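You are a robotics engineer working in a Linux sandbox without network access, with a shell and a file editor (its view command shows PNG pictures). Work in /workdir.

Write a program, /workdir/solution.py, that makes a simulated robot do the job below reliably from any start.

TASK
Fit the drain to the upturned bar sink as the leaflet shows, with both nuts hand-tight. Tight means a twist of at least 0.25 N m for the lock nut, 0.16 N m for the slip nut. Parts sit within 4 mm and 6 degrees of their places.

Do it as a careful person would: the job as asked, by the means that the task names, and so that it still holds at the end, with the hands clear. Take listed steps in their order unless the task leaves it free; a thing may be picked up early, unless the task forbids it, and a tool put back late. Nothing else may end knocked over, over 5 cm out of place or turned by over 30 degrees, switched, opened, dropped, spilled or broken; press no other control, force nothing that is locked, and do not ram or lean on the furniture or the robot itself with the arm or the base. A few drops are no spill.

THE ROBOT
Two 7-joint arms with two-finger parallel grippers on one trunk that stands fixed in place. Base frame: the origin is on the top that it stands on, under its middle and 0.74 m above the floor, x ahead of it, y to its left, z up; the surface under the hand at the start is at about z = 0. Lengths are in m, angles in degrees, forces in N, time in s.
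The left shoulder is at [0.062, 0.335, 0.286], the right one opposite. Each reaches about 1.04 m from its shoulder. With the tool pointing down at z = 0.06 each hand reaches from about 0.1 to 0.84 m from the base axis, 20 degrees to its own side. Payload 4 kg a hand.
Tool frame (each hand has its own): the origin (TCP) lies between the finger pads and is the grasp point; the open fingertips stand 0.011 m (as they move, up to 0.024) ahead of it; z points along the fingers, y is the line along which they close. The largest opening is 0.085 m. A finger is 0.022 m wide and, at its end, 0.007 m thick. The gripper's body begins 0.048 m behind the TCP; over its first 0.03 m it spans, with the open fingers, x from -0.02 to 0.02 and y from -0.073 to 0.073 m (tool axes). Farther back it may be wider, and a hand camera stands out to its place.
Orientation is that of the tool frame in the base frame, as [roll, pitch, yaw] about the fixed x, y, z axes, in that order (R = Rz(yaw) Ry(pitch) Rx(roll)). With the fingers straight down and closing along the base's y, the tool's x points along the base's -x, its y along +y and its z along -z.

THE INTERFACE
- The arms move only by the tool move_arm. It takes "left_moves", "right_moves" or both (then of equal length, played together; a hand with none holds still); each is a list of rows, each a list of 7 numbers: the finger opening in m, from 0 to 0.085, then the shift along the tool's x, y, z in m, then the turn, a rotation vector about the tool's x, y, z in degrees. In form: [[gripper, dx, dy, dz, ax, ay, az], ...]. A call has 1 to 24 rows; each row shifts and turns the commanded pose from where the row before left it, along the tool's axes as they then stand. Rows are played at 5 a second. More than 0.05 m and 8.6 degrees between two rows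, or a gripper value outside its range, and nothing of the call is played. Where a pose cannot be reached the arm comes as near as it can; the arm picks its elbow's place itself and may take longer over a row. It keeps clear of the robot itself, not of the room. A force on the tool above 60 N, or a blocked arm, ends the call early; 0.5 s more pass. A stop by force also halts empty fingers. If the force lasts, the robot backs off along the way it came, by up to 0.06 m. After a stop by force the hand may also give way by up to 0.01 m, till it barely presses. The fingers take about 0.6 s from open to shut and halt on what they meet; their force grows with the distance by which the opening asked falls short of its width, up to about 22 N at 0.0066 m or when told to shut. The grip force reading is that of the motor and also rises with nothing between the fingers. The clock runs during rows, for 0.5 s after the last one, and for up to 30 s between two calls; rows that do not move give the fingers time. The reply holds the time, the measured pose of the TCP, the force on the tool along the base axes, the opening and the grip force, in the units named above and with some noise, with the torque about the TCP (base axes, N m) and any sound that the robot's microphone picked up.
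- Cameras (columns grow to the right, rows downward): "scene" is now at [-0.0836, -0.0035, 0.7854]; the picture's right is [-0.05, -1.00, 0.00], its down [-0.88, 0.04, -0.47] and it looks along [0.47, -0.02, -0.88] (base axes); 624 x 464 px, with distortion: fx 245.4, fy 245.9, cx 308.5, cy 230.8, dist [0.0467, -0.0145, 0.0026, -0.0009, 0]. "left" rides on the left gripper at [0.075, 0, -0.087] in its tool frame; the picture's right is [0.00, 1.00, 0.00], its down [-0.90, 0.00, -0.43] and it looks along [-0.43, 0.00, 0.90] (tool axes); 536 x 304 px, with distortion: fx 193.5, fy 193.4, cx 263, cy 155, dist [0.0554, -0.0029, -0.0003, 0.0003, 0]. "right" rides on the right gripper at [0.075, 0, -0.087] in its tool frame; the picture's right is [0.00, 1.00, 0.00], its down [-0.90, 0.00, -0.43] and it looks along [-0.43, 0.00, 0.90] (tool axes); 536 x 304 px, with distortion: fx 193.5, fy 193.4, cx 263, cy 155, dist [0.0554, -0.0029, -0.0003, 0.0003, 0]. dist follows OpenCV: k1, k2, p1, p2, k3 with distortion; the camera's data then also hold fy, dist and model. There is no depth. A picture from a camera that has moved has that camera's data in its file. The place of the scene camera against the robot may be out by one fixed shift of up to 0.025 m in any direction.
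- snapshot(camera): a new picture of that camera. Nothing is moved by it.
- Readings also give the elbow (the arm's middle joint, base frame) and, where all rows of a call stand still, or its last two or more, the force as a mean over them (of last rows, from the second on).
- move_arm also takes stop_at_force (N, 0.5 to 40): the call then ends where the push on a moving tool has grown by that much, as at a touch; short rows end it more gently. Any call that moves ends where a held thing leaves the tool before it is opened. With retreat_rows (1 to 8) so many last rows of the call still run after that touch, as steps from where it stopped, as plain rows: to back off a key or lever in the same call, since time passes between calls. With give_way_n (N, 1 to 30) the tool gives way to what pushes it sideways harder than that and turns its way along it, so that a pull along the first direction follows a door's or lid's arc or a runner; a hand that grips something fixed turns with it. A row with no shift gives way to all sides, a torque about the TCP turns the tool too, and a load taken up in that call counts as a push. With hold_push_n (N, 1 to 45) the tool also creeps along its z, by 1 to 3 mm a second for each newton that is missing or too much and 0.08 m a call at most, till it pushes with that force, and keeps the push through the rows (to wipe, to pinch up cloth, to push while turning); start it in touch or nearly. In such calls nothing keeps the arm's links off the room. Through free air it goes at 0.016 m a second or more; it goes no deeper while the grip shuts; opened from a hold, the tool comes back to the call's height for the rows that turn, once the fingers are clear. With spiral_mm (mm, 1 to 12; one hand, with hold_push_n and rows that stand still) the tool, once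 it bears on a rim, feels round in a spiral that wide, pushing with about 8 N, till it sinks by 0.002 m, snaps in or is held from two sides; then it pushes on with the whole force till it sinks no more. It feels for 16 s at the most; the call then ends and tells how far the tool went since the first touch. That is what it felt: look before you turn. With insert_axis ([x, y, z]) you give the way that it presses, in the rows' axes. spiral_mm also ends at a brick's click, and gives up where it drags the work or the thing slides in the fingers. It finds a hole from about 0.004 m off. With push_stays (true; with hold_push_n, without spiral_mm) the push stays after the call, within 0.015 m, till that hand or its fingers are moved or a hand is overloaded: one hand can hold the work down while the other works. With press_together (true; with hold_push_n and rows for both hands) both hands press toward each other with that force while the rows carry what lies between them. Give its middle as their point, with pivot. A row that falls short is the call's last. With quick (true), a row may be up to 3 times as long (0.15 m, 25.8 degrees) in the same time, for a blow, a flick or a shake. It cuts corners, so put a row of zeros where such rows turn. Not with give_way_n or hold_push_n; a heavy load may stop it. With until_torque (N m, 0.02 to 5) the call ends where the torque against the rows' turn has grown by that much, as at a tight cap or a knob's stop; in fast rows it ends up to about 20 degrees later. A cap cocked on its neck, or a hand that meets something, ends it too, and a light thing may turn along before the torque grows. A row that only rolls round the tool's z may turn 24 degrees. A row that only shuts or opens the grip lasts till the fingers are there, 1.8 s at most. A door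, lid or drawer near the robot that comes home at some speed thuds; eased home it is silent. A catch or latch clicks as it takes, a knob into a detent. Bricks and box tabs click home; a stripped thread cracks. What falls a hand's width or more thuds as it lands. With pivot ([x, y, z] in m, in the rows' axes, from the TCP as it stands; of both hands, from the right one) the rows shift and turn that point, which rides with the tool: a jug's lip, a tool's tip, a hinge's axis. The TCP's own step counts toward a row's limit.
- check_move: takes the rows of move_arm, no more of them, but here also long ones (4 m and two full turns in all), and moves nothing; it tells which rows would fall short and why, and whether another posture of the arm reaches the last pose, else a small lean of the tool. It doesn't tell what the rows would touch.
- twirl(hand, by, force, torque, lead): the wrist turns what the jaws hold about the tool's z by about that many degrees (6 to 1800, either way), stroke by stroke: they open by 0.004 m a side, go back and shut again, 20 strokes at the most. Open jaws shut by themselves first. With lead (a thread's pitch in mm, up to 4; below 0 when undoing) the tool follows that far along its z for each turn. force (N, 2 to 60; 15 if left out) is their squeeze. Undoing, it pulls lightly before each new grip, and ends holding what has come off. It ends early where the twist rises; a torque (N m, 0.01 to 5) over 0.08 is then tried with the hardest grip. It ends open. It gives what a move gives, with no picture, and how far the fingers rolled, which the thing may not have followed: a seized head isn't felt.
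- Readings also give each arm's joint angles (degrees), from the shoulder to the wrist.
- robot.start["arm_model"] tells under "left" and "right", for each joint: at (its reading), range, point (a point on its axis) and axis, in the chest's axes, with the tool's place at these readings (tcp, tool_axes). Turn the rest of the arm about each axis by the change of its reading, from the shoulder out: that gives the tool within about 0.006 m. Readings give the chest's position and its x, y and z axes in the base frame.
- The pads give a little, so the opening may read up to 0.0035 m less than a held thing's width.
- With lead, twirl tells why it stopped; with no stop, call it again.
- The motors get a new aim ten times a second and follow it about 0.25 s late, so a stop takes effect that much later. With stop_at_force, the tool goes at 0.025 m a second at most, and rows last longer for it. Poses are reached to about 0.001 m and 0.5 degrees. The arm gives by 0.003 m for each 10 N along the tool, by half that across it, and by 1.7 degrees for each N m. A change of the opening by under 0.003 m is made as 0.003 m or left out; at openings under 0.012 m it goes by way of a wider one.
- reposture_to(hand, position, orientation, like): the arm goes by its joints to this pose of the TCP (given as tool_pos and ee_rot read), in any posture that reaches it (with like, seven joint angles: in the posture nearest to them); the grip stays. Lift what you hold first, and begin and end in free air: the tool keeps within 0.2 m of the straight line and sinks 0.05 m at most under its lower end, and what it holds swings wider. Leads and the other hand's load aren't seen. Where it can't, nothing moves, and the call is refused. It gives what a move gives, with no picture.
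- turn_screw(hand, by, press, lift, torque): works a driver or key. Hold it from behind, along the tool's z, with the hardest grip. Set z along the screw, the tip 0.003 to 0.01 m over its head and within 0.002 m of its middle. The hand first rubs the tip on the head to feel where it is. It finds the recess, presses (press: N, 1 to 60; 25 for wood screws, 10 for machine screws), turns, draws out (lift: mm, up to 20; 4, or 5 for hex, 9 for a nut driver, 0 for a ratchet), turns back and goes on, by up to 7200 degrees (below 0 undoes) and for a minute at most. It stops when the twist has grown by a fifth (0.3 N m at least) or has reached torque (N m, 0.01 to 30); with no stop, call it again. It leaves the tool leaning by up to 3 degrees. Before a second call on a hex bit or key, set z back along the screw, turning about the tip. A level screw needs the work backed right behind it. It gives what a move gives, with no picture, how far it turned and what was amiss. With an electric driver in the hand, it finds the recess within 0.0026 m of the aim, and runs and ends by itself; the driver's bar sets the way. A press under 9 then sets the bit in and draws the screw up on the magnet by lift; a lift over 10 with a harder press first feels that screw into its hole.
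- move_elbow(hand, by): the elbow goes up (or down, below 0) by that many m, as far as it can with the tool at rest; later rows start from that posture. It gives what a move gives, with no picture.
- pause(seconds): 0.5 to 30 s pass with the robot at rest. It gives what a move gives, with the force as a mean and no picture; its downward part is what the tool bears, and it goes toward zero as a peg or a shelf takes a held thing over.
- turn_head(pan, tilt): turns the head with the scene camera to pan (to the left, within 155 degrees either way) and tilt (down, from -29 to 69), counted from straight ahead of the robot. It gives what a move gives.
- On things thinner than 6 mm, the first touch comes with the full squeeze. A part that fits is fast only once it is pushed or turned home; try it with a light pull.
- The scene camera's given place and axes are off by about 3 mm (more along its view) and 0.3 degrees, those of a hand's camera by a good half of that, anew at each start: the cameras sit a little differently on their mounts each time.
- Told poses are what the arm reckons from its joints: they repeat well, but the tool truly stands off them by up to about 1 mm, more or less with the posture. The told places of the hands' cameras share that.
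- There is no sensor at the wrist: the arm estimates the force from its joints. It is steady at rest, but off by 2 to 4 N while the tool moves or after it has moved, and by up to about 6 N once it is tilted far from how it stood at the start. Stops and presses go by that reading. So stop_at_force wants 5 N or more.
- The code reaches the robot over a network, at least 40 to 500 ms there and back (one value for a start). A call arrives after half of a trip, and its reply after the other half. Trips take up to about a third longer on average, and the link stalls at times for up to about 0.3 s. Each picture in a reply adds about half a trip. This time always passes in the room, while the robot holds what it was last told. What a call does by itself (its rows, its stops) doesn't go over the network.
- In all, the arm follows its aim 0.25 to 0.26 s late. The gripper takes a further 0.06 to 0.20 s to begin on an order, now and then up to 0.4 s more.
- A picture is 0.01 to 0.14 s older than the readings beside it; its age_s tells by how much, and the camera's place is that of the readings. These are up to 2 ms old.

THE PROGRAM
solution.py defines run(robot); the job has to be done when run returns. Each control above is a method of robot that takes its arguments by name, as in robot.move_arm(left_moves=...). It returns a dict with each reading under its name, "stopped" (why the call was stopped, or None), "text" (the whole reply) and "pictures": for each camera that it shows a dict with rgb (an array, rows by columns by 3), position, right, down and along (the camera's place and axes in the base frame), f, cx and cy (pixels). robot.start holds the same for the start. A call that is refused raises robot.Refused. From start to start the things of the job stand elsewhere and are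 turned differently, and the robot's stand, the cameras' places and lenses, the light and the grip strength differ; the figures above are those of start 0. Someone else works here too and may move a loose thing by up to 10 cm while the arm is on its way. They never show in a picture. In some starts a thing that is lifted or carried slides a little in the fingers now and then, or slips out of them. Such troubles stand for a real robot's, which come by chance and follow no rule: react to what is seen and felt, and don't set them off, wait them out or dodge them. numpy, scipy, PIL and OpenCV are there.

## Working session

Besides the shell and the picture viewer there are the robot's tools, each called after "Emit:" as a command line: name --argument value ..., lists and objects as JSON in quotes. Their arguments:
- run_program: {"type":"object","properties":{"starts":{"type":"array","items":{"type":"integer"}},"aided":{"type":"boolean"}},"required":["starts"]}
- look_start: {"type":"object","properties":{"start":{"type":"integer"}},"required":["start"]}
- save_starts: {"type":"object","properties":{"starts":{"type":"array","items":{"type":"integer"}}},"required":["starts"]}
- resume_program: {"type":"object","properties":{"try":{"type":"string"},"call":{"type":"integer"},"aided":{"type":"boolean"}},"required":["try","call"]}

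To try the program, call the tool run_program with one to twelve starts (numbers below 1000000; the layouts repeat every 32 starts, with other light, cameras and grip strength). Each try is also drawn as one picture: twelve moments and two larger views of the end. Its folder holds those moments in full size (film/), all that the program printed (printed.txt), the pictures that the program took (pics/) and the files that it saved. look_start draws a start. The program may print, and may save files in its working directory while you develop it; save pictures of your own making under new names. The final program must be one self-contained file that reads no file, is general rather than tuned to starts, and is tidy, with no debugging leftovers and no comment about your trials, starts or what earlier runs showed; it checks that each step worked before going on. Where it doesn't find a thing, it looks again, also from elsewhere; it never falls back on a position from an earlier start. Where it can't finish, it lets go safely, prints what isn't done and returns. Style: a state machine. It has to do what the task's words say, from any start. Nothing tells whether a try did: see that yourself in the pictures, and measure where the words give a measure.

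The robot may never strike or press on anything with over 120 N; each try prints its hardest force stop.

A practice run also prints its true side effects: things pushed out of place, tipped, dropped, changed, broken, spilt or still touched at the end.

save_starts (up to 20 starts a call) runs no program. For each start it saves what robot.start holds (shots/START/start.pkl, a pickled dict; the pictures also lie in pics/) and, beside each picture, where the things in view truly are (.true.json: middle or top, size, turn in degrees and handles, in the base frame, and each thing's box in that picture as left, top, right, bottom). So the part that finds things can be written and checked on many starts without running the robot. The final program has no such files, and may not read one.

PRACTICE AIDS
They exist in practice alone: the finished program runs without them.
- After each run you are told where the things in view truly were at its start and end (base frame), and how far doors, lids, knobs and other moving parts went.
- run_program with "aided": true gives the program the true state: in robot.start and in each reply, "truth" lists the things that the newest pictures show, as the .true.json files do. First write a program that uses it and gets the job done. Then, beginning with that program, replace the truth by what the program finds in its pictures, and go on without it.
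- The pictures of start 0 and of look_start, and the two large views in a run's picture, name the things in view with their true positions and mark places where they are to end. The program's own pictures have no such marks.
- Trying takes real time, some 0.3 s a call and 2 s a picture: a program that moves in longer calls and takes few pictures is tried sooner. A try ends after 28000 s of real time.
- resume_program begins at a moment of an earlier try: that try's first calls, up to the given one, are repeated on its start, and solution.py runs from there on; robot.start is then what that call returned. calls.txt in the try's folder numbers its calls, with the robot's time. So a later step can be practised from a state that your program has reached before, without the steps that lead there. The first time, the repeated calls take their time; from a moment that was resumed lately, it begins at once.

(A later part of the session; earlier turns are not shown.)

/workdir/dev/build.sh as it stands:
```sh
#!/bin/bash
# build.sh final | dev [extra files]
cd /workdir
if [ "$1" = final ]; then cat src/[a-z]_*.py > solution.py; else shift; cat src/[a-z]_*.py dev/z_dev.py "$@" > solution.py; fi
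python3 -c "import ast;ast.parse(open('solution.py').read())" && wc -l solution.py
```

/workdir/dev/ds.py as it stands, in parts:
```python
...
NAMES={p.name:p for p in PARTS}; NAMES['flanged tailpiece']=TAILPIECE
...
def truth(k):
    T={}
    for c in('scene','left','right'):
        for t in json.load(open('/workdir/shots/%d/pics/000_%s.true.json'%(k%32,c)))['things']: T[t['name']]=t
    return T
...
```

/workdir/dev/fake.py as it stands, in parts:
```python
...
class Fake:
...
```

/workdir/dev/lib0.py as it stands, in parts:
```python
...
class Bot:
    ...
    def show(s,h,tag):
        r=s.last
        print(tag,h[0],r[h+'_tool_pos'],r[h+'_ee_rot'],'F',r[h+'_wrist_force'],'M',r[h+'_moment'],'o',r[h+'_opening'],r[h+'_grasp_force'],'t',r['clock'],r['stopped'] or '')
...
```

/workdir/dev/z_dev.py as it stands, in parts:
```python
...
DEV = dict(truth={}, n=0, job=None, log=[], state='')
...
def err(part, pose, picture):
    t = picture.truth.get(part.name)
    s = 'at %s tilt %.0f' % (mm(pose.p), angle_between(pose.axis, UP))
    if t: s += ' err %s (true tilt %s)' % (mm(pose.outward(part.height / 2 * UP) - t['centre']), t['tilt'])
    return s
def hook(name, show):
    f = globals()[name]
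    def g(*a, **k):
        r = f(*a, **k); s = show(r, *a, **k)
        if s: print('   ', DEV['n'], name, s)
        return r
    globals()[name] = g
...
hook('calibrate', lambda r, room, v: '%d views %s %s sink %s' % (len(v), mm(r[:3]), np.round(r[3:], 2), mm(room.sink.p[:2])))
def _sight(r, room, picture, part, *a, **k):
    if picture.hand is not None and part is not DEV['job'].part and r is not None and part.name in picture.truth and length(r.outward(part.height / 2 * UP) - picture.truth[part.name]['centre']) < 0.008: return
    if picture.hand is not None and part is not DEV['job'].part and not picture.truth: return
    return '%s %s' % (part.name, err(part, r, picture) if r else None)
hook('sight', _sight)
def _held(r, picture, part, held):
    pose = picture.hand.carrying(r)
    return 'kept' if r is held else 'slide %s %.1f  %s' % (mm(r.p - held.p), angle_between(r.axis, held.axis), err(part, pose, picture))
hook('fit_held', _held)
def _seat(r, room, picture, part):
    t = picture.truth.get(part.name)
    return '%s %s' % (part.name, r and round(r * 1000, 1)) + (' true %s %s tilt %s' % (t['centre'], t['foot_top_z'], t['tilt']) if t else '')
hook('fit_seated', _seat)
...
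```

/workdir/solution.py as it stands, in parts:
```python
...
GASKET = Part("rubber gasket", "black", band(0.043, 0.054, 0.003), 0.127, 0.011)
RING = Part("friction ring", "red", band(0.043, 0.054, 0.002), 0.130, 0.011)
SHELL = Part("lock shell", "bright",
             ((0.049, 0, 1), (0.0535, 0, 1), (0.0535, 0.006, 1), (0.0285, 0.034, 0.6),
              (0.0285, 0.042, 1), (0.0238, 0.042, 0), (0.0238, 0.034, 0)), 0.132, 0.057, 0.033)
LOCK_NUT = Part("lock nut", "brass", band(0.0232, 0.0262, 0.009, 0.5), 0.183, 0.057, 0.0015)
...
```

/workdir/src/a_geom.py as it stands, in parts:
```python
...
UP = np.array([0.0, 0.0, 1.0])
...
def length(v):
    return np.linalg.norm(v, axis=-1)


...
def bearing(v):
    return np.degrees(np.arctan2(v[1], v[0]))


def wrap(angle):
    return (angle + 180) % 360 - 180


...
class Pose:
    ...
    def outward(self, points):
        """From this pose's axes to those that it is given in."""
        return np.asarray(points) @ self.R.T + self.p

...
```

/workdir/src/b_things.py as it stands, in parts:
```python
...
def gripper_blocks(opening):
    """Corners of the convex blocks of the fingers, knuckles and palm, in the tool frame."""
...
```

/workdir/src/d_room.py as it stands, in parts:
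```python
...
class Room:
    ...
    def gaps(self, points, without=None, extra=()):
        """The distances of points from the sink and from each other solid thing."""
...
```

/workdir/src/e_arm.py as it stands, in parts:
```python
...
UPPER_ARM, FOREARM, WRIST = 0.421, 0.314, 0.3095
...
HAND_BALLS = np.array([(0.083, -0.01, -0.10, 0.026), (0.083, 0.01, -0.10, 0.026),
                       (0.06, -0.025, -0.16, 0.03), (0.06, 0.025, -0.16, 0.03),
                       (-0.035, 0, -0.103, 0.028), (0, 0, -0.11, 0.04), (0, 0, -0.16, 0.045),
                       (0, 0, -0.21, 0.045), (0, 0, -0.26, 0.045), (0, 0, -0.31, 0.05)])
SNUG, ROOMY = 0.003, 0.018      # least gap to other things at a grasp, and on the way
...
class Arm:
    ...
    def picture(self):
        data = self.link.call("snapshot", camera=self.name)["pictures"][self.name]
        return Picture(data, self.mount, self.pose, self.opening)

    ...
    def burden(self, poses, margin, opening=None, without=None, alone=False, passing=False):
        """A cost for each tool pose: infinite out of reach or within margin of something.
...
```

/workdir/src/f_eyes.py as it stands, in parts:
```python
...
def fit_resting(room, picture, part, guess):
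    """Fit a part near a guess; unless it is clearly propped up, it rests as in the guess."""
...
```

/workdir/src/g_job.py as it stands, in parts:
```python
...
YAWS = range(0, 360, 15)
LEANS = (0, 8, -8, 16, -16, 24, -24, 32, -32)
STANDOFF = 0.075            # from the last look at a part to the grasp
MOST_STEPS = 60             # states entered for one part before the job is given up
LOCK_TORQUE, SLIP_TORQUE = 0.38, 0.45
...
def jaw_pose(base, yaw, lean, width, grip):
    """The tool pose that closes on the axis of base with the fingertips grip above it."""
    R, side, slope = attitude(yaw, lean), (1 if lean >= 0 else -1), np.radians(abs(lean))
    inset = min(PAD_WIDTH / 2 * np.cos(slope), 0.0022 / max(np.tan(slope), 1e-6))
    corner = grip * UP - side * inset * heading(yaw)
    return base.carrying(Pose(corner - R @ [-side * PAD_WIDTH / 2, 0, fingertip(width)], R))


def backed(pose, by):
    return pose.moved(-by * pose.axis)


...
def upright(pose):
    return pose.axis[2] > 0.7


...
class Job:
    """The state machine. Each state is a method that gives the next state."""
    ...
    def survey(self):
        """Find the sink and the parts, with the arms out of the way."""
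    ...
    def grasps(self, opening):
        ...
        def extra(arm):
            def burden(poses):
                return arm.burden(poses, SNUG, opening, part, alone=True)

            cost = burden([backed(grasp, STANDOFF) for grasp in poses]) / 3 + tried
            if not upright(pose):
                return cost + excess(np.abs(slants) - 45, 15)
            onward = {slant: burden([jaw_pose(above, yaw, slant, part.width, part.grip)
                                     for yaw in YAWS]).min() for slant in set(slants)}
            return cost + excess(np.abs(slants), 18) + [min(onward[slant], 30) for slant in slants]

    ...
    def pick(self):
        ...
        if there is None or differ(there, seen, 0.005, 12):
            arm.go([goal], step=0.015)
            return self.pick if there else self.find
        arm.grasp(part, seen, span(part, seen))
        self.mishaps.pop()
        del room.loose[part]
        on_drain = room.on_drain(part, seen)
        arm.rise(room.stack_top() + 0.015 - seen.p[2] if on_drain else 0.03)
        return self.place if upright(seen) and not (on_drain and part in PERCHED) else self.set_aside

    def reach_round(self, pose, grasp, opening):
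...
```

View /workdir/dev/m.png

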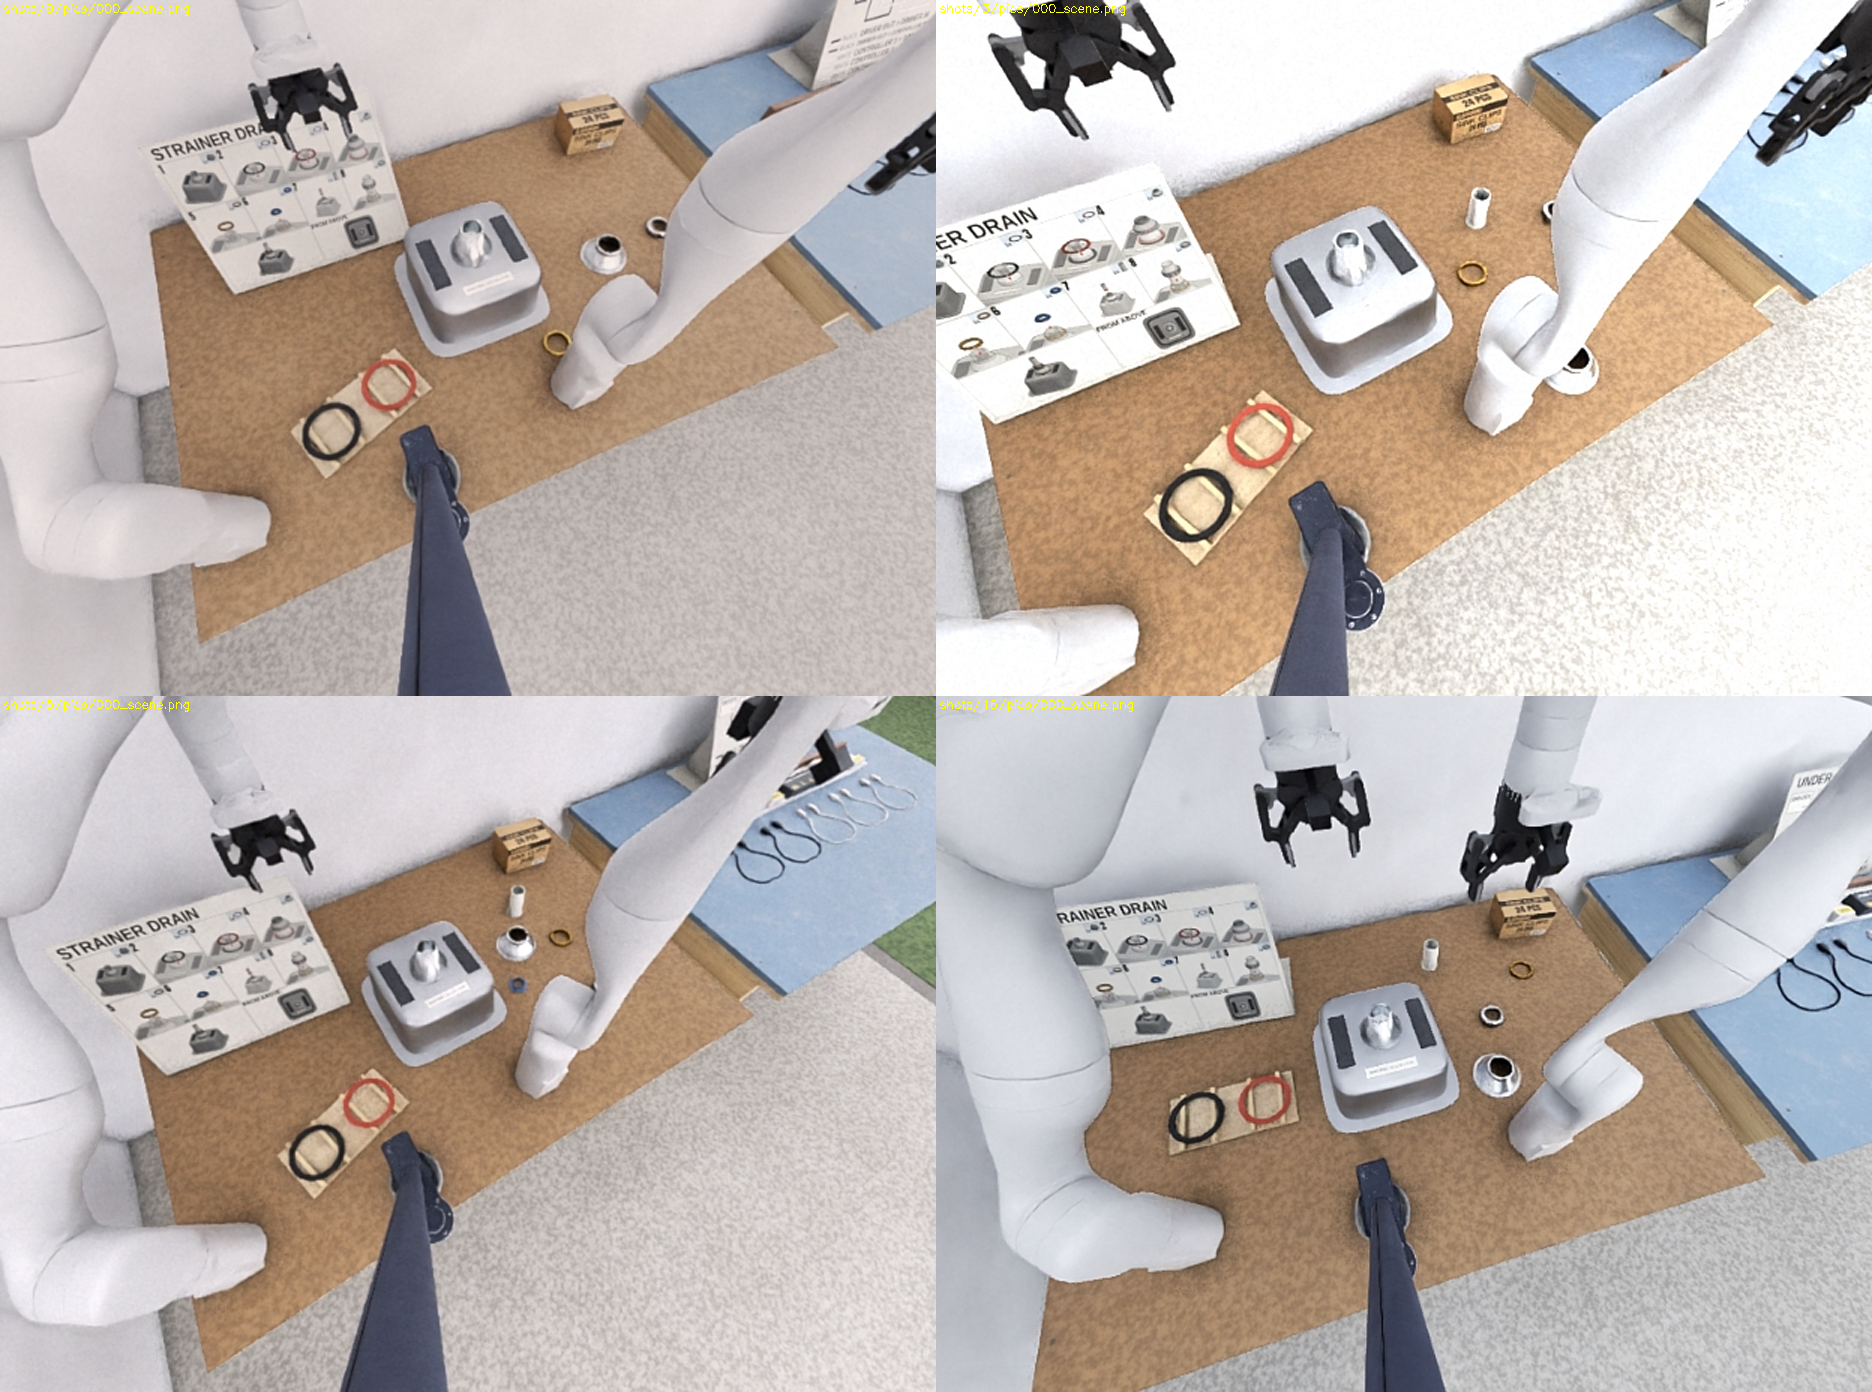

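```bash
cd /workdir; cat > dev/t.py <<'E'
import sys; sys.argv=sys.argv[:1]
exec(open('dev/fake.py').read())
k=8;f=Fake(k); job=Job(f); room=job.room; T=truth(k); job.survey()
for n,t in T.items():
    if n in NAMES: room.loose[NAMES[n]]=Pose(np.array([*t['centre'][:2],t['foot_top_z'][0]]),np.eye(3))
room.sink.p[:2]=T['bar sink']['centre'][:2]
print(job.arms[1].shoulder, bearing(room.sink.R[:,0]))
for p in (GASKET,RING,SHELL): room.fitted[p]=p.seat; del room.loose[p]
part=LOCK_NUT;pose=room.loose[part]
for arm in job.arms:
  out=[]
  for yaw in YAWS:
    for lean in range(-56,57,8):
        g=jaw_pose(pose,yaw,lean,part.width,part.grip)
        for op in (0.079,):
            balls=np.vstack([np.pad(np.vstack(gripper_blocks(op)),((0,0),(0,1))),HAND_BALLS])
            pts=g.outward(balls[:,:3]); gaps=np.min(room.gaps(pts,part,[(arm.other.shoulder,UP,0.3,0.05)])-balls[:,3],axis=-1)
            w=g.p-WRIST*g.axis; span_=length(w-arm.shoulder)
            if 0.25<span_<0.73: out.append((round(gaps.min(),3),yaw,lean,round(span_,3),int(gaps.argmin()),round(np.min(pts[:,2]-balls[:,3]),3),arm.burden([g,backed(g,STANDOFF)],SNUG,op,part,True).round(1), round(wrap(yaw-bearing(w-arm.shoulder)))))
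  print(arm.name)
  for o in sorted(out,key=lambda o:-o[0])[:14]: print(o)
E
python3 dev/t.py
```

```text
[ 0.06   -0.33    0.2859] 90.24303525188377
left
(np.float64(0.005), 315, -8, np.float64(0.717), 4, np.float64(0.008), array([24.4,  inf]), 35)
(np.float64(0.002), 330, -8, np.float64(0.709), 4, np.float64(0.008), array([inf, inf]), 49)
(np.float64(0.0), 60, -8, np.float64(0.644), 4, np.float64(0.008), array([inf, inf]), 140)
(np.float64(0.0), 75, -32, np.float64(0.527), 4, np.float64(0.007), array([inf, inf]), 150)
(np.float64(0.0), 75, -24, np.float64(0.562), 4, np.float64(0.007), array([inf, inf]), 152)
(np.float64(0.0), 75, -16, np.float64(0.599), 4, np.float64(0.008), array([inf, inf]), 154)
(np.float64(0.0), 75, -8, np.float64(0.638), 4, np.float64(0.008), array([inf, inf]), 156)
(np.float64(0.0), 90, -56, np.float64(0.424), 4, np.float64(-0.017), array([inf, inf]), 167)
(np.float64(0.0), 90, -48, np.float64(0.446), 4, np.float64(0.002), array([inf, inf]), 168)
(np.float64(0.0), 90, -40, np.float64(0.476), 4, np.float64(0.006), array([inf, inf]), 169)
(np.float64(0.0), 90, -32, np.float64(0.512), 4, np.float64(0.007), array([inf, inf]), 170)
(np.float64(0.0), 90, -24, np.float64(0.552), 4, np.float64(0.007), array([inf, inf]), 170)
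(np.float64(0.0), 90, -16, np.float64(0.593), 4, np.float64(0.008), array([inf, inf]), 171)
(np.float64(0.0), 105, -56, np.float64(0.424), 4, np.float64(-0.017), array([inf, inf]), -168)
right
(np.float64(0.01), 120, 56, np.float64(0.346), 0, np.float64(0.005), array([inf, inf]), 167)
(np.float64(0.008), 120, 48, np.float64(0.31), 4, np.float64(0.006), array([inf, inf]), 166)
(np.float64(0.008), 300, -56, np.float64(0.346), 7, np.float64(-0.017), array([inf, 9.2]), -13)
(np.float64(0.008), 300, -48, np.float64(0.31), 4, np.float64(0.002), array([19.4,  9.2]), -14)
(np.float64(0.007), 120, 40, np.float64(0.274), 4, np.float64(0.006), array([inf, inf]), 164)
(np.float64(0.007), 300, -40, np.float64(0.274), 4, np.float64(0.006), array([19.9,  9.2]), -16)
(np.float64(0.002), 105, 56, np.float64(0.329), 4, np.float64(0.005), array([inf, inf]), 164)
(np.float64(0.002), 165, 32, np.float64(0.262), 0, np.float64(0.007), array([inf, inf]), 177)
(np.float64(0.001), 105, 48, np.float64(0.294), 4, np.float64(0.006), array([inf, inf]), 162)
(np.float64(0.0), 60, 56, np.float64(0.264), 4, np.float64(0.005), array([inf, inf]), 160)
(np.float64(0.0), 75, 48, np.float64(0.251), 4, np.float64(0.006), array([inf, inf]), 158)
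(np.float64(0.0), 75, 56, np.float64(0.287), 4, np.float64(0.005), array([inf, inf]), 160)
(np.float64(0.0), 90, -56, np.float64(0.287), 4, np.float64(-0.017), array([inf, 7.3]), 20)
(np.float64(0.0), 90, -48, np.float64(0.252), 4, np.float64(0.002), array([inf, 6.9]), 22)
```

```bash
cd /workdir; python3 - <<'E'
s=open('src/g_job.py').read()
s=s.replace("LEANS = (0, 8, -8, 16, -16, 24, -24, 32, -32)","LEANS = range(-48, 49, 8)")
s=s.replace("""        return self.place if upright(seen) and not (on_drain and part in PERCHED) else self.set_aside
""","""        awkward = abs(arm.slant) > MOST_SLANT or (on_drain and part in PERCHED)
        return self.set_aside if awkward else self.place
""")
s=s.replace("""MOST_STEPS = 60 ""","""MOST_SLANT = 36             # of the hand to a part that it puts on; else it takes it anew
MOST_STEPS = 60 """)
s=s.replace("[min(onward[slant], 30) for slant in slants]","[min(onward[slant], 30) + 8 * (abs(slant) > MOST_SLANT)\n                                                        for slant in slants]")
open('src/g_job.py','w').write(s)
s=open('dev/z_dev.py').read()
a=s.index('def _sight('); b=s.index('def _held(')
s=s[:a]+'''def _best(r, room, picture, part, near=None, reach=0, effort=1, shun=()):
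    m, pose = r; mine = part is DEV['job'].part
    t = picture.truth.get(part.name)
    good = pose is not None and t and length(pose.outward(part.height / 2 * UP) - t['centre']) < (0.01 if picture.hand is not None else 0.04)
    if not mine and (m < (0.6 if picture.hand is not None else 0.4) or good or not picture.truth): return
    return '%s e%d %.2f %s' % (part.name, effort, m, err(part, pose, picture) if pose else (t and (t['centre'], t['tilt'])))
hook('best_match', _best)
_again = Job.look_again
def again(self, picture, sure, enough):
    m, p = fit_resting(self.room, picture, self.part, self.room.loose[self.part])
    print('   ', DEV['n'], 'again %.2f' % m, err(self.part, p, picture))
    return _again(self, picture, sure, enough)
Job.look_again = again
'''+s[b:]
s=s.replace("return 'kept' if r is held else 'slide","return 'kept ' + err(part, pose, picture) if r is held else 'SLIDE")
s=s.replace("' true %s %s tilt %s' % (t['centre'], t['foot_top_z'], t['tilt'])","' true %s %s tilt %s yaw %s' % (t['centre'], t['foot_top_z'], t['tilt'], t['yaw'])")
open('dev/z_dev.py','w').write(s)
E
python3 dev/fake.py 8; dev/build.sh dev
```

```text
8 sink [ 0.369 -0.239]  r   0  0.0  0.0 | r   0  0.0  0.0 | r  -8  0.0  0.0 | r -40 19.8  0.0 | r -32 10.2  0.0 | r -24  9.2  0.0 | r -32  2.0  0.0 | arc 10.1 inf 9s    survey tailpiece washer off 9.000    survey flanged tailpiece off 0.528
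1804 solution.py
```

Emit:
run_program --starts '[8,1]' --aided true

```text
start 8: the program ran to its end; ended at 375 s after 274 calls; force stops 0; side effects: drain lock nut is still touched; picture: runs/023_start8/film.png
truly, at the start (base frame, m): rubber gasket middle [0.154, 0.144, 0.02], turned -70.0 degrees; friction ring middle [0.2, 0.016, 0.019], turned -70.0 degrees; lock shell middle [0.314, -0.555, 0.021], turned -70.0 degrees; tailpiece washer middle [0.159, -0.463, 0.006], turned 154.0 degrees; flanged tailpiece middle [0.172, -0.644, 0.038], turned 57.0 degrees; lock nut middle [0.153, -0.342, 0.005], turned 7.0 degrees; slip nut middle [0.33, -0.715, 0.008], turned 91.0 degrees; drain leaflet middle [0.638, 0.056, 0.133], turned -90.0 degrees; bar sink middle [0.36, -0.23, 0.097], turned -90.0 degrees
truly, at the end (base frame, m): rubber gasket middle [0.36, -0.229, 0.129], turned -105.0 degrees; lock shell middle [0.36, -0.23, 0.153], turned -58.0 degrees; tailpiece washer middle [0.159, -0.463, 0.006], turned 154.0 degrees; flanged tailpiece middle [0.172, -0.644, 0.038], turned 57.0 degrees; lock nut middle [0.153, -0.342, 0.021], turned 7.0 degrees; slip nut middle [0.33, -0.715, 0.008], turned 91.0 degrees; bar sink middle [0.36, -0.23, 0.097], turned -90.0 degrees; seal rest middle [0.177, 0.08, 0.009], turned -70.0 degrees
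, 2, 3 (row 1: the arm would meet the robot's body; short by 0.037 m and 0.0 degrees; another posture of the arm reaches the last pose)
     >> check  fall short: row 1, 2 (row 1: the arm would meet the robot's body; short by 0.025 m and 0.0 degrees; another posture of the arm reaches the last pose)
     >> check ll short: row 1, 2, 3 (row 1: the arm would meet the robot's body; short by 0.037 m and 0.0 degrees; another posture of the arm reaches the last pose)
     >> check  fall short: row 1, 2 (row 1: the arm would meet the robot's body; short by 0.025 m and 0.0 degrees; another posture of the arm reaches the last pose)
     >> check  fall short: row 1, 2 (row 1: the arm would meet the robot's body; short by 0.025 m and 0.0 degrees; another posture of the arm reaches the last pose)
     >> check ll short: row 1, 2, 3 (row 1: the arm would meet the robot's body; short by 0.037 m and 0.0 degrees; another posture of the arm reaches the last pose)
     >> check  row 1, 2, 3, 4, 5, 6 (row 1: the arm would meet the robot's body; short by 0.033 m and 0.0 degrees; another posture of the arm reaches the last pose)
     >> check  row 1, 2, 3, 4, 5, 6 (row 1: the arm would meet the robot's body; short by 0.033 m and 0.0 degrees; another posture of the arm reaches the last pose)
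     >> check ll short: row 1, 2, 3 (row 1: the arm would meet the robot's body; short by 0.037 m and 0.0 degrees; another posture of the arm reaches the last pose)
     >> check  fall short: row 1, 2 (row 1: the arm would meet the robot's body; short by 0.025 m and 0.0 degrees; another posture of the arm reaches the last pose)
     >> check  fall short: row 1, 2 (row 1: the arm would meet the robot's body; short by 0.025 m and 0.0 degrees; another posture of the arm reaches the last pose)
     >> check  row 1, 2, 3, 4, 5, 6 (row 1: the arm would meet the robot's body; short by 0.033 m and 0.0 degrees; another posture of the arm reaches the last pose)
     >> check  row 1, 2, 3, 4, 5, 6 (row 1: the arm would meet the robot's body; short by 0.033 m and 0.0 degrees; another posture of the arm reaches the last pose)
     >> check ll short: row 1, 2, 3 (row 1: the arm would meet the robot's body; short by 0.037 m and 0.0 degrees; another posture of the arm reaches the last pose)
Setback: the right hand has no way to where it is needed.
Not done: the lock nut is not fitted.
Not done: the tailpiece washer is not fitted.
Not done: the tailpiece is not fitted.
Not done: the slip nut is not fitted.

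start 1: the program ran to its end; ended at 1003 s after 441 calls; force stops 1, the hardest at 60 N; side effects: none; picture: runs/023_start1/film.png
truly, at the start (base frame, m): rubber gasket middle [0.301, 0.352, 0.02], turned -66.0 degrees; friction ring middle [0.356, 0.228, 0.019], turned -66.0 degrees; lock shell middle [0.411, -0.294, 0.021], turned -179.0 degrees; flanged tailpiece middle [0.147, -0.325, 0.038], turned 84.0 degrees; lock nut middle [0.535, -0.333, 0.005], turned -54.0 degrees; slip nut middle [0.226, -0.254, 0.008], turned 29.0 degrees; bar sink middle [0.36, -0.03, 0.097], turned -90.0 degrees; sink clip carton middle [0.68, -0.51, 0.04], turned -97.0 degrees
truly, at the end (base frame, m): rubber gasket middle [0.358, -0.026, 0.129], turned -72.0 degrees; friction ring middle [0.359, -0.026, 0.131], turned -63.0 degrees; lock shell middle [0.359, -0.026, 0.153], turned -168.0 degrees; flanged tailpiece middle [0.359, -0.026, 0.233], turned 98.0 degrees; lock nut middle [0.359, -0.026, 0.178], turned -76.0 degrees; slip nut middle [0.359, -0.026, 0.194], turned -42.0 degrees; seal rest middle [0.328, 0.29, 0.009], turned -66.0 degrees
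   >> 413 move_arm ['stops so far: 1, the hardest at 60 N']
     >> 414 move_arm ['stops so far: 1, the hardest at 60 N']
     >> 415 move_arm ['stops so far: 1, the hardest at 60 N']
     >> 416 move_arm ['stops so far: 1, the hardest at 60 N']
     >> 417 move_arm ['stops so far: 1, the hardest at 60 N', 'stopped in row 14 (left hand): the torque grew by the amount asked; the commanded pose is now the measured one']
    417 left stroke 101 True opening 0.0568 M [-0.05, -0.22, 0.37] F [-1.8, 0.2, -0.1]
     >> 418 move_arm ['stops so far: 1, the hardest at 60 N']
     >> 419 move_arm ['stops so far: 1, the hardest at 60 N']
     >> 420 move_arm ['stops so far: 1, the hardest at 60 N']
     >> 421 move_arm ['stops so far: 1, the hardest at 60 N']
     >> 422 move_arm ['stops so far: 1, the hardest at 60 N', 'stopped in row 14 (left hand): the torque grew by the amount asked; the commanded pose is now the measured one']
    422 left stroke 100 True opening 0.0580 M [0.01, -0.18, 0.41] F [-1.7, -3.6, -0.1]
     >> 423 move_arm ['stops so far: 1, the hardest at 60 N']
     >> 424 move_arm ['stops so far: 1, the hardest at 60 N']
== confirm [slip nut] call 424 t=975
     >> 426 move_arm ['stops so far: 1, the hardest at 60 N']
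     >> 427 move_arm ['stops so far: 1, the hardest at 60 N']
     >> 428 reposture_to ['stops so far: 1, the hardest at 60 N']
     >> 429 move_arm ['stops so far: 1, the hardest at 60 N']
    429 left travel [ 0.332 -0.061  0.297] yaw -135 lean -12 q [85, 28, 37, 77, 175, -81, -96]
    430 locate_sink True [361.0, -26.1] yaw 88.4 err [2.0, -0.1]
    430 fit_seated slip nut 185.3 true [0.359, -0.026, 0.194] [0.187, 0.202] tilt 0 yaw -42.0
== finish [] call 430 t=983
     >> 432 move_arm ['stops so far: 1, the hardest at 60 N']
     >> 433 reposture_to ['stops so far: 1, the hardest at 60 N']
     >> 434 reposture_to ['stops so far: 1, the hardest at 60 N']
     >> 435 reposture_to ['stops so far: 1, the hardest at 60 N']
     >> 436 move_arm ['stops so far: 1, the hardest at 60 N']
     >> 437 reposture_to ['stops so far: 1, the hardest at 60 N']
     >> 438 reposture_to ['stops so far: 1, the hardest at 60 N']
     >> 439 reposture_to ['stops so far: 1, the hardest at 60 N']
     >> 440 reposture_to ['stops so far: 1, the hardest at 60 N']
     >> 441 move_arm ['stops so far: 1, the hardest at 60 N']
    441 left travel [0.301 0.395 0.38 ] yaw 15 lean 0 q [66, 35, 133, 102, 154, -102, -128]
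The drain is fitted and both nuts are tight.
```

```bash
cd /workdir; cat > dev/show.sh <<'E'
#!/bin/bash
# show.sh run [from-line-pattern]
grep -v -E "\['stops so far[^']*'\]" /workdir/runs/$1*/printed.txt | sed -e "s/'stops so far[^']*', //" | awk '/>> check/{c++; if(c>2) next} !/>> check/{c=0} {print}' | cut -c1-${W:-170}
E
chmod +x dev/show.sh; dev/show.sh 023_start8 | head -120
```

```text
== survey [rubber gasket] call 0 t=0
    1 locate_sink True [368.7, -238.7] yaw 90.2 err [8.7, -8.7]
    4 right travel [ 0.06 -0.74  0.38] yaw -90 lean 0 q [-93, 13, -4, 78, 1, 89, -1]
    8 left travel [0.277 0.205 0.38 ] yaw -30 lean 0 q [24, -8, -5, 101, -1, 88, 1]
    9 best_match rubber gasket e1 0.98 at [156.1, 142.6, 18.0] tilt 0 err [2.1, -1.4, -0.5] (true tilt 0)
    9 best_match rubber gasket e1 0.98 at [156.0, 142.6, 18.0] tilt 0 err [2.0, -1.4, -0.5] (true tilt 0)
    9 best_match tailpiece e1 0.43 at [277.5, -141.4, 127.0] tilt 0 err [105.5, 502.6, 127.0] (true tilt 0)
    9 best_match tailpiece e1 0.51 at [353.0, -141.3, 127.0] tilt 0 err [181.0, 502.7, 127.0] (true tilt 0)
== find [rubber gasket] call 9 t=13
    14 left travel [ 0.384 -0.214  0.256] yaw -122 lean 25 q [42, 42, -11, 61, -17, 71, 76]
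    15 locate_sink True [359.8, -227.7] yaw 90.1 err [-0.2, 2.3]
    18 left travel [ 0.346 -0.202  0.256] yaw -62 lean 25 q [70, 26, 12, 88, -10, 41, 8]
    19 locate_sink True [359.3, -229.1] yaw 89.8 err [-0.7, 0.9]
    23 left travel [ 0.33  -0.228  0.256] yaw -2 lean 25 q [87, 40, 23, 64, 9, 68, -72]
    24 locate_sink True [358.3, -231.8] yaw 90.0 err [-1.7, -1.8]
    24 calibrate 3 views [-0.9, -1.4, -2.9] [ 0.05 -0.12 -0.01] sink [360.6, -230.3]
    29 left travel [0.204 0.156 0.175] yaw 15 lean 0 q [54, 0, 4, 134, 0, 45, -65]
    30 best_match rubber gasket e3 0.96 at [154.9, 144.7, 18.0] tilt 0 err [0.9, 0.7, -0.5] (true tilt 0)
== pick [rubber gasket] call 30 t=46
    34 left travel [0.47 0.33 0.38] yaw 0 lean 0 q [4, 13, 6, 78, -1, 89, 2]
    40 right travel [ 0.374 -0.255  0.257] yaw -62 lean 0 q [9, 6, -4, 111, 0, 64, -75]
    41 locate_sink True [360.4, -230.1] yaw 89.7 err [0.4, -0.1]
    44 right travel [ 0.361 -0.23   0.26 ] yaw 18 lean 12 q [10, -3, -7, 120, -1, 51, 1]
    45 locate_sink True [361.0, -229.2] yaw 90.0 err [1.0, 0.8]
    48 right travel [ 0.357 -0.201  0.257] yaw 98 lean 0 q [14, 6, -11, 110, 1, 64, 74]
    49 locate_sink True [360.0, -227.8] yaw 89.9 err [0.0, 2.2]
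    49 calibrate 3 views [-0.3, 1.2, -1.9] [-0.08 -0.02 -0.  ] sink [359.8, -229.0]
    54 right travel [0.109 0.128 0.113] yaw 110 lean -0 q [78, 34, -8, 100, 6, 47, 21]
    55 again 0.97 at [153.4, 144.6, 18.0] tilt 0 err [-0.6, 0.6, -0.5] (true tilt 0)
    57 right feel_toward False left [-0.1, 0.0, 0.2] F [0.3, 0.7, 1.0]
    59 again 0.96 at [153.8, 144.3, 18.0] tilt 0 err [-0.2, 0.3, -0.5] (true tilt 0)
    60 right grasp opening 0.0120 force 36.4 held [-0.0, 48.5, 20.0] slant -0
== place [rubber gasket] call 61 t=100
    65 right travel [ 0.313 -0.216  0.238] yaw 75 lean -0 q [34, 1, 11, 120, 0, 60, 52]
    66 fit_held kept at [360.3, -229.0, 218.1] tilt 0 err [0.3, -0.0, 0.6] (true tilt 0)
    66 locate_sink True [360.1, -229.3] yaw 89.9 err [0.1, 0.7]
    68 right feel_toward False left [-0.4, 0.0, -0.2] F [0.1, -0.1, 2.3] foot 0.1642
== check [rubber gasket] call 70 t=116
    73 right travel [ 0.36  -0.187  0.232] yaw 90 lean -12 q [43, 13, 10, 108, 8, 66, 54]
    74 locate_sink True [360.0, -229.1] yaw 90.0 err [-0.0, 0.9]
    74 fit_seated rubber gasket 126.7 true [0.36, -0.229, 0.129] [0.127, 0.13] tilt 0 yaw -105.0
== find [friction ring] call 74 t=118
    77 right travel [0.199 0.067 0.175] yaw 90 lean 0 q [69, 24, -2, 103, 1, 54, 19]
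    78 best_match friction ring e3 0.96 at [199.2, 16.8, 18.0] tilt 0 err [-0.8, 0.8, -0.0] (true tilt 0)
== pick [friction ring] call 78 t=124
    86 right travel [ 0.06 -0.74  0.38] yaw -90 lean 0 q [-87, 13, 5, 78, -1, 89, 2]
    91 left travel [ 0.162 -0.023  0.112] yaw -69 lean -16 q [68, 34, -8, 102, 3, 60, -7]
    92 again 0.94 at [200.7, 15.8, 18.0] tilt 0 err [0.7, -0.2, -0.0] (true tilt 0)
    94 left feel_toward False left [0.3, -0.2, 0.1] F [1.4, -0.1, -2.4]
    96 again 0.97 at [200.3, 17.5, 16.9] tilt 0 err [0.3, 1.5, -1.1] (true tilt 0)
    97 left grasp opening 0.0112 force 36.6 held [3.0, -48.5, 23.0] slant -16
== place [friction ring] call 98 t=168
    103 left travel [ 0.333 -0.189  0.241] yaw -150 lean -16 q [67, 43, -9, 57, 22, 84, 74]
    104 fit_held SLIDE [3.6, -0.2, 9.1] 6.3  at [359.0, -229.3, 208.2] tilt 6 err [6.1, 1.8, -5.8] (true tilt 7)
    104 locate_sink True [360.1, -230.3] yaw 90.2 err [0.1, -0.3]
    107 fit_held kept at [359.7, -229.1, 218.8] tilt 0 err [6.7, 2.9, -5.2] (true tilt 4)
    107 locate_sink True [360.2, -230.5] yaw 90.2 err [0.2, -0.5]
    109 left feel_toward False left [-0.3, -1.0, 0.6] F [-1.1, -0.3, -0.9] foot 0.1494
== check [friction ring] call 111 t=188
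    114 left travel [ 0.302 -0.246  0.226] yaw -165 lean -22 q [74, 48, -8, 53, 28, 82, 80]
    115 locate_sink True [359.3, -230.9] yaw 90.3 err [-0.7, -0.9]
    115 fit_seated friction ring 130.7 true [0.357, -0.233, 0.14] [0.126, 0.153] tilt 10 yaw -161.0
== find [lock shell] call 115 t=191
    119 left travel [0.277 0.205 0.38 ] yaw -30 lean 0 q [45, -10, 13, 102, 2, 88, -3]
    123 right travel [ 0.322 -0.62   0.175] yaw -90 lean 0 q [-54, 21, -8, 108, 4, 52, -45]
    124 best_match lock shell e3 0.90 at [315.1, -554.7, 0.0] tilt 0 err [1.1, 0.3, 0.0] (true tilt 0)
== pick [lock shell] call 124 t=204
    127 right travel [ 0.315 -0.568  0.128] yaw -90 lean -8 q [-57, 25, -12, 114, -1, 47, -44]
    128 again 0.92 at [314.7, -554.4, -0.0] tilt 0 err [0.7, 0.6, -0.0] (true tilt 0)
    130 right feel_toward False left [0.4, -0.7, 0.0] F [0.8, -0.4, 3.4]
    132 again 0.84 at [314.4, -554.6, -0.0] tilt 0 err [0.4, 0.4, -0.0] (true tilt 0)
    133 right grasp opening 0.0580 force 36.6 held [5.0, 0.0, 54.2] slant -8
== place [lock shell] call 134 t=219
     >> 136 move_arm ['stopped in row 1 (right hand): the held thing left the tool; the commanded pose is now the measured one']
Setback: the lock shell slipped out of the jaws.
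== recover [lock shell] call 136 t=220
== find [lock shell] call 137 t=221
    140 right travel [ 0.315 -0.604  0.175] yaw -90 lean 0 q [-53, 19, -8, 111, 3, 50, -46]
    141 best_match lock shell e3 0.89 at [310.3, -523.3, -0.0] tilt 0 err [0.3, 0.7, -0.0] (true tilt 0)
== pick [lock shell] call 141 t=224
    144 right travel [ 0.31  -0.537  0.128] yaw -90 lean -8 q [-54, 22, -12, 119, -2, 45, -45]
    145 again 0.93 at [310.3, -522.6, -0.0] tilt 0 err [0.3, 1.4, -0.0] (true tilt 0)
    147 right feel_toward False left [-0.2, 0.1, 0.2] F [0.7, 1.2, 1.3]
    149 again 0.84 at [310.2, -522.6, -0.0] tilt 0 err [0.2, 1.4, -0.0] (true tilt 0)
    150 right grasp opening 0.0580 force 37.2 held [4.9, 0.0, 53.5] slant -8
== place [lock shell] call 151 t=239
    156 right travel [ 0.36  -0.233  0.272] yaw -75 lean -8 q [8, 4, -2, 110, -8, 67, -82]
    157 fit_held kept at [358.8, -231.2, 218.1] tilt 0 err [-0.2, 0.8, 0.1] (true tilt 0)
    157 locate_sink True [360.0, -229.2] yaw 89.8 err [-0.0, 0.8]
     >> 160 move_arm ['stopped in row 1 (right hand): the force on the tool changed by as much as was asked; the commanded pose now l']
    160 right feel_toward True left [0.2, -0.1, -3.8] F [0.7, -0.7, 1.9] foot 0.1318
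== check [lock shell] call 162 t=260
    165 right travel [ 0.371 -0.27   0.237] yaw -75 lean -12 q [1, 8, 2, 113, -13, 63, -68]
    166 locate_sink True [359.9, -228.7] yaw 89.9 err [-0.1, 1.3]
    166 fit_seated lock shell 131.1 true [0.36, -0.23, 0.153] [0.132, 0.174] tilt 0 yaw -58.0
== find [lock nut] call 166 t=262
    171 right travel [ 0.06 -0.74  0.38] yaw -90 lean 0 q [-78, 13, 16, 78, -4, 89, 4]
    175 left travel [ 0.198 -0.326  0.175] yaw 30 lean 0 q [81, 58, 11, 36, -10, 87, -104]
    176 best_match lock nut e3 0.89 at [153.8, -341.5, 0.0] tilt 0 err [0.8, 0.5, -0.5] (true tilt 0)
== pick [lock nut] call 176 t=280
    180 left travel [0.277 0.205 0.38 ] yaw -30 lean 0 q [45, -9, 12, 101, 2, 88, -3]
    183 right travel [ 0.181 -0.389  0.081] yaw -60 lean -40 q [-51, 37, -6, 131, -8, 52, -8]
    184 again 0.90 at [153.6, -342.2, 0.0] tilt 0 err [0.6, -0.2, -0.5] (true tilt 0)
    187 right feel_toward False left [-0.5, 0.5, 0.3] F [0.8, -0.9, 2.0]
    190 again 0.80 at [152.8, -341.3, 0.0] tilt 0 err [-0.2, 0.7, -0.5] (true tilt 0)
    191 right grasp opening 0.0580 force 36.7 held [9.7, 0.0, 22.5] slant -40
     >> 192 move_arm ["right hand out of reach, approached as far as the arm can: row 2 (row 2: the arm would meet the robot's body; "]
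Setback: the right arm was stopped: the arm fell short.
== recover [lock nut] call 192 t=314
     >> 193 move_arm ["right hand out of reach, approached as far as the arm can: row 1 (row 1: the arm would meet the robot's body; "]
Setback: the right arm was stopped: the arm fell short.
== recover [lock nut] call 193 t=315
     >> 194 move_arm ["right hand out of reach, approached as far as the arm can: row 1 (row 1: the arm would meet the robot's body; "]
Setback: the right arm was stopped: the arm fell short.
== recover [lock nut] call 194 t=316
     >> 195 move_arm ["right hand out of reach, approached as far as the arm can: row 1 (row 1: the arm would meet the robot's body; "]
Setback: the right arm was stopped: the arm fell short.
== recover [lock nut] call 195 t=317
     >> 196 move_arm ["right hand out of reach, approached as far as the arm can: row 1 (row 1: the arm would meet the robot's body; "]
Setback: the right arm was stopped: the arm fell short.
```

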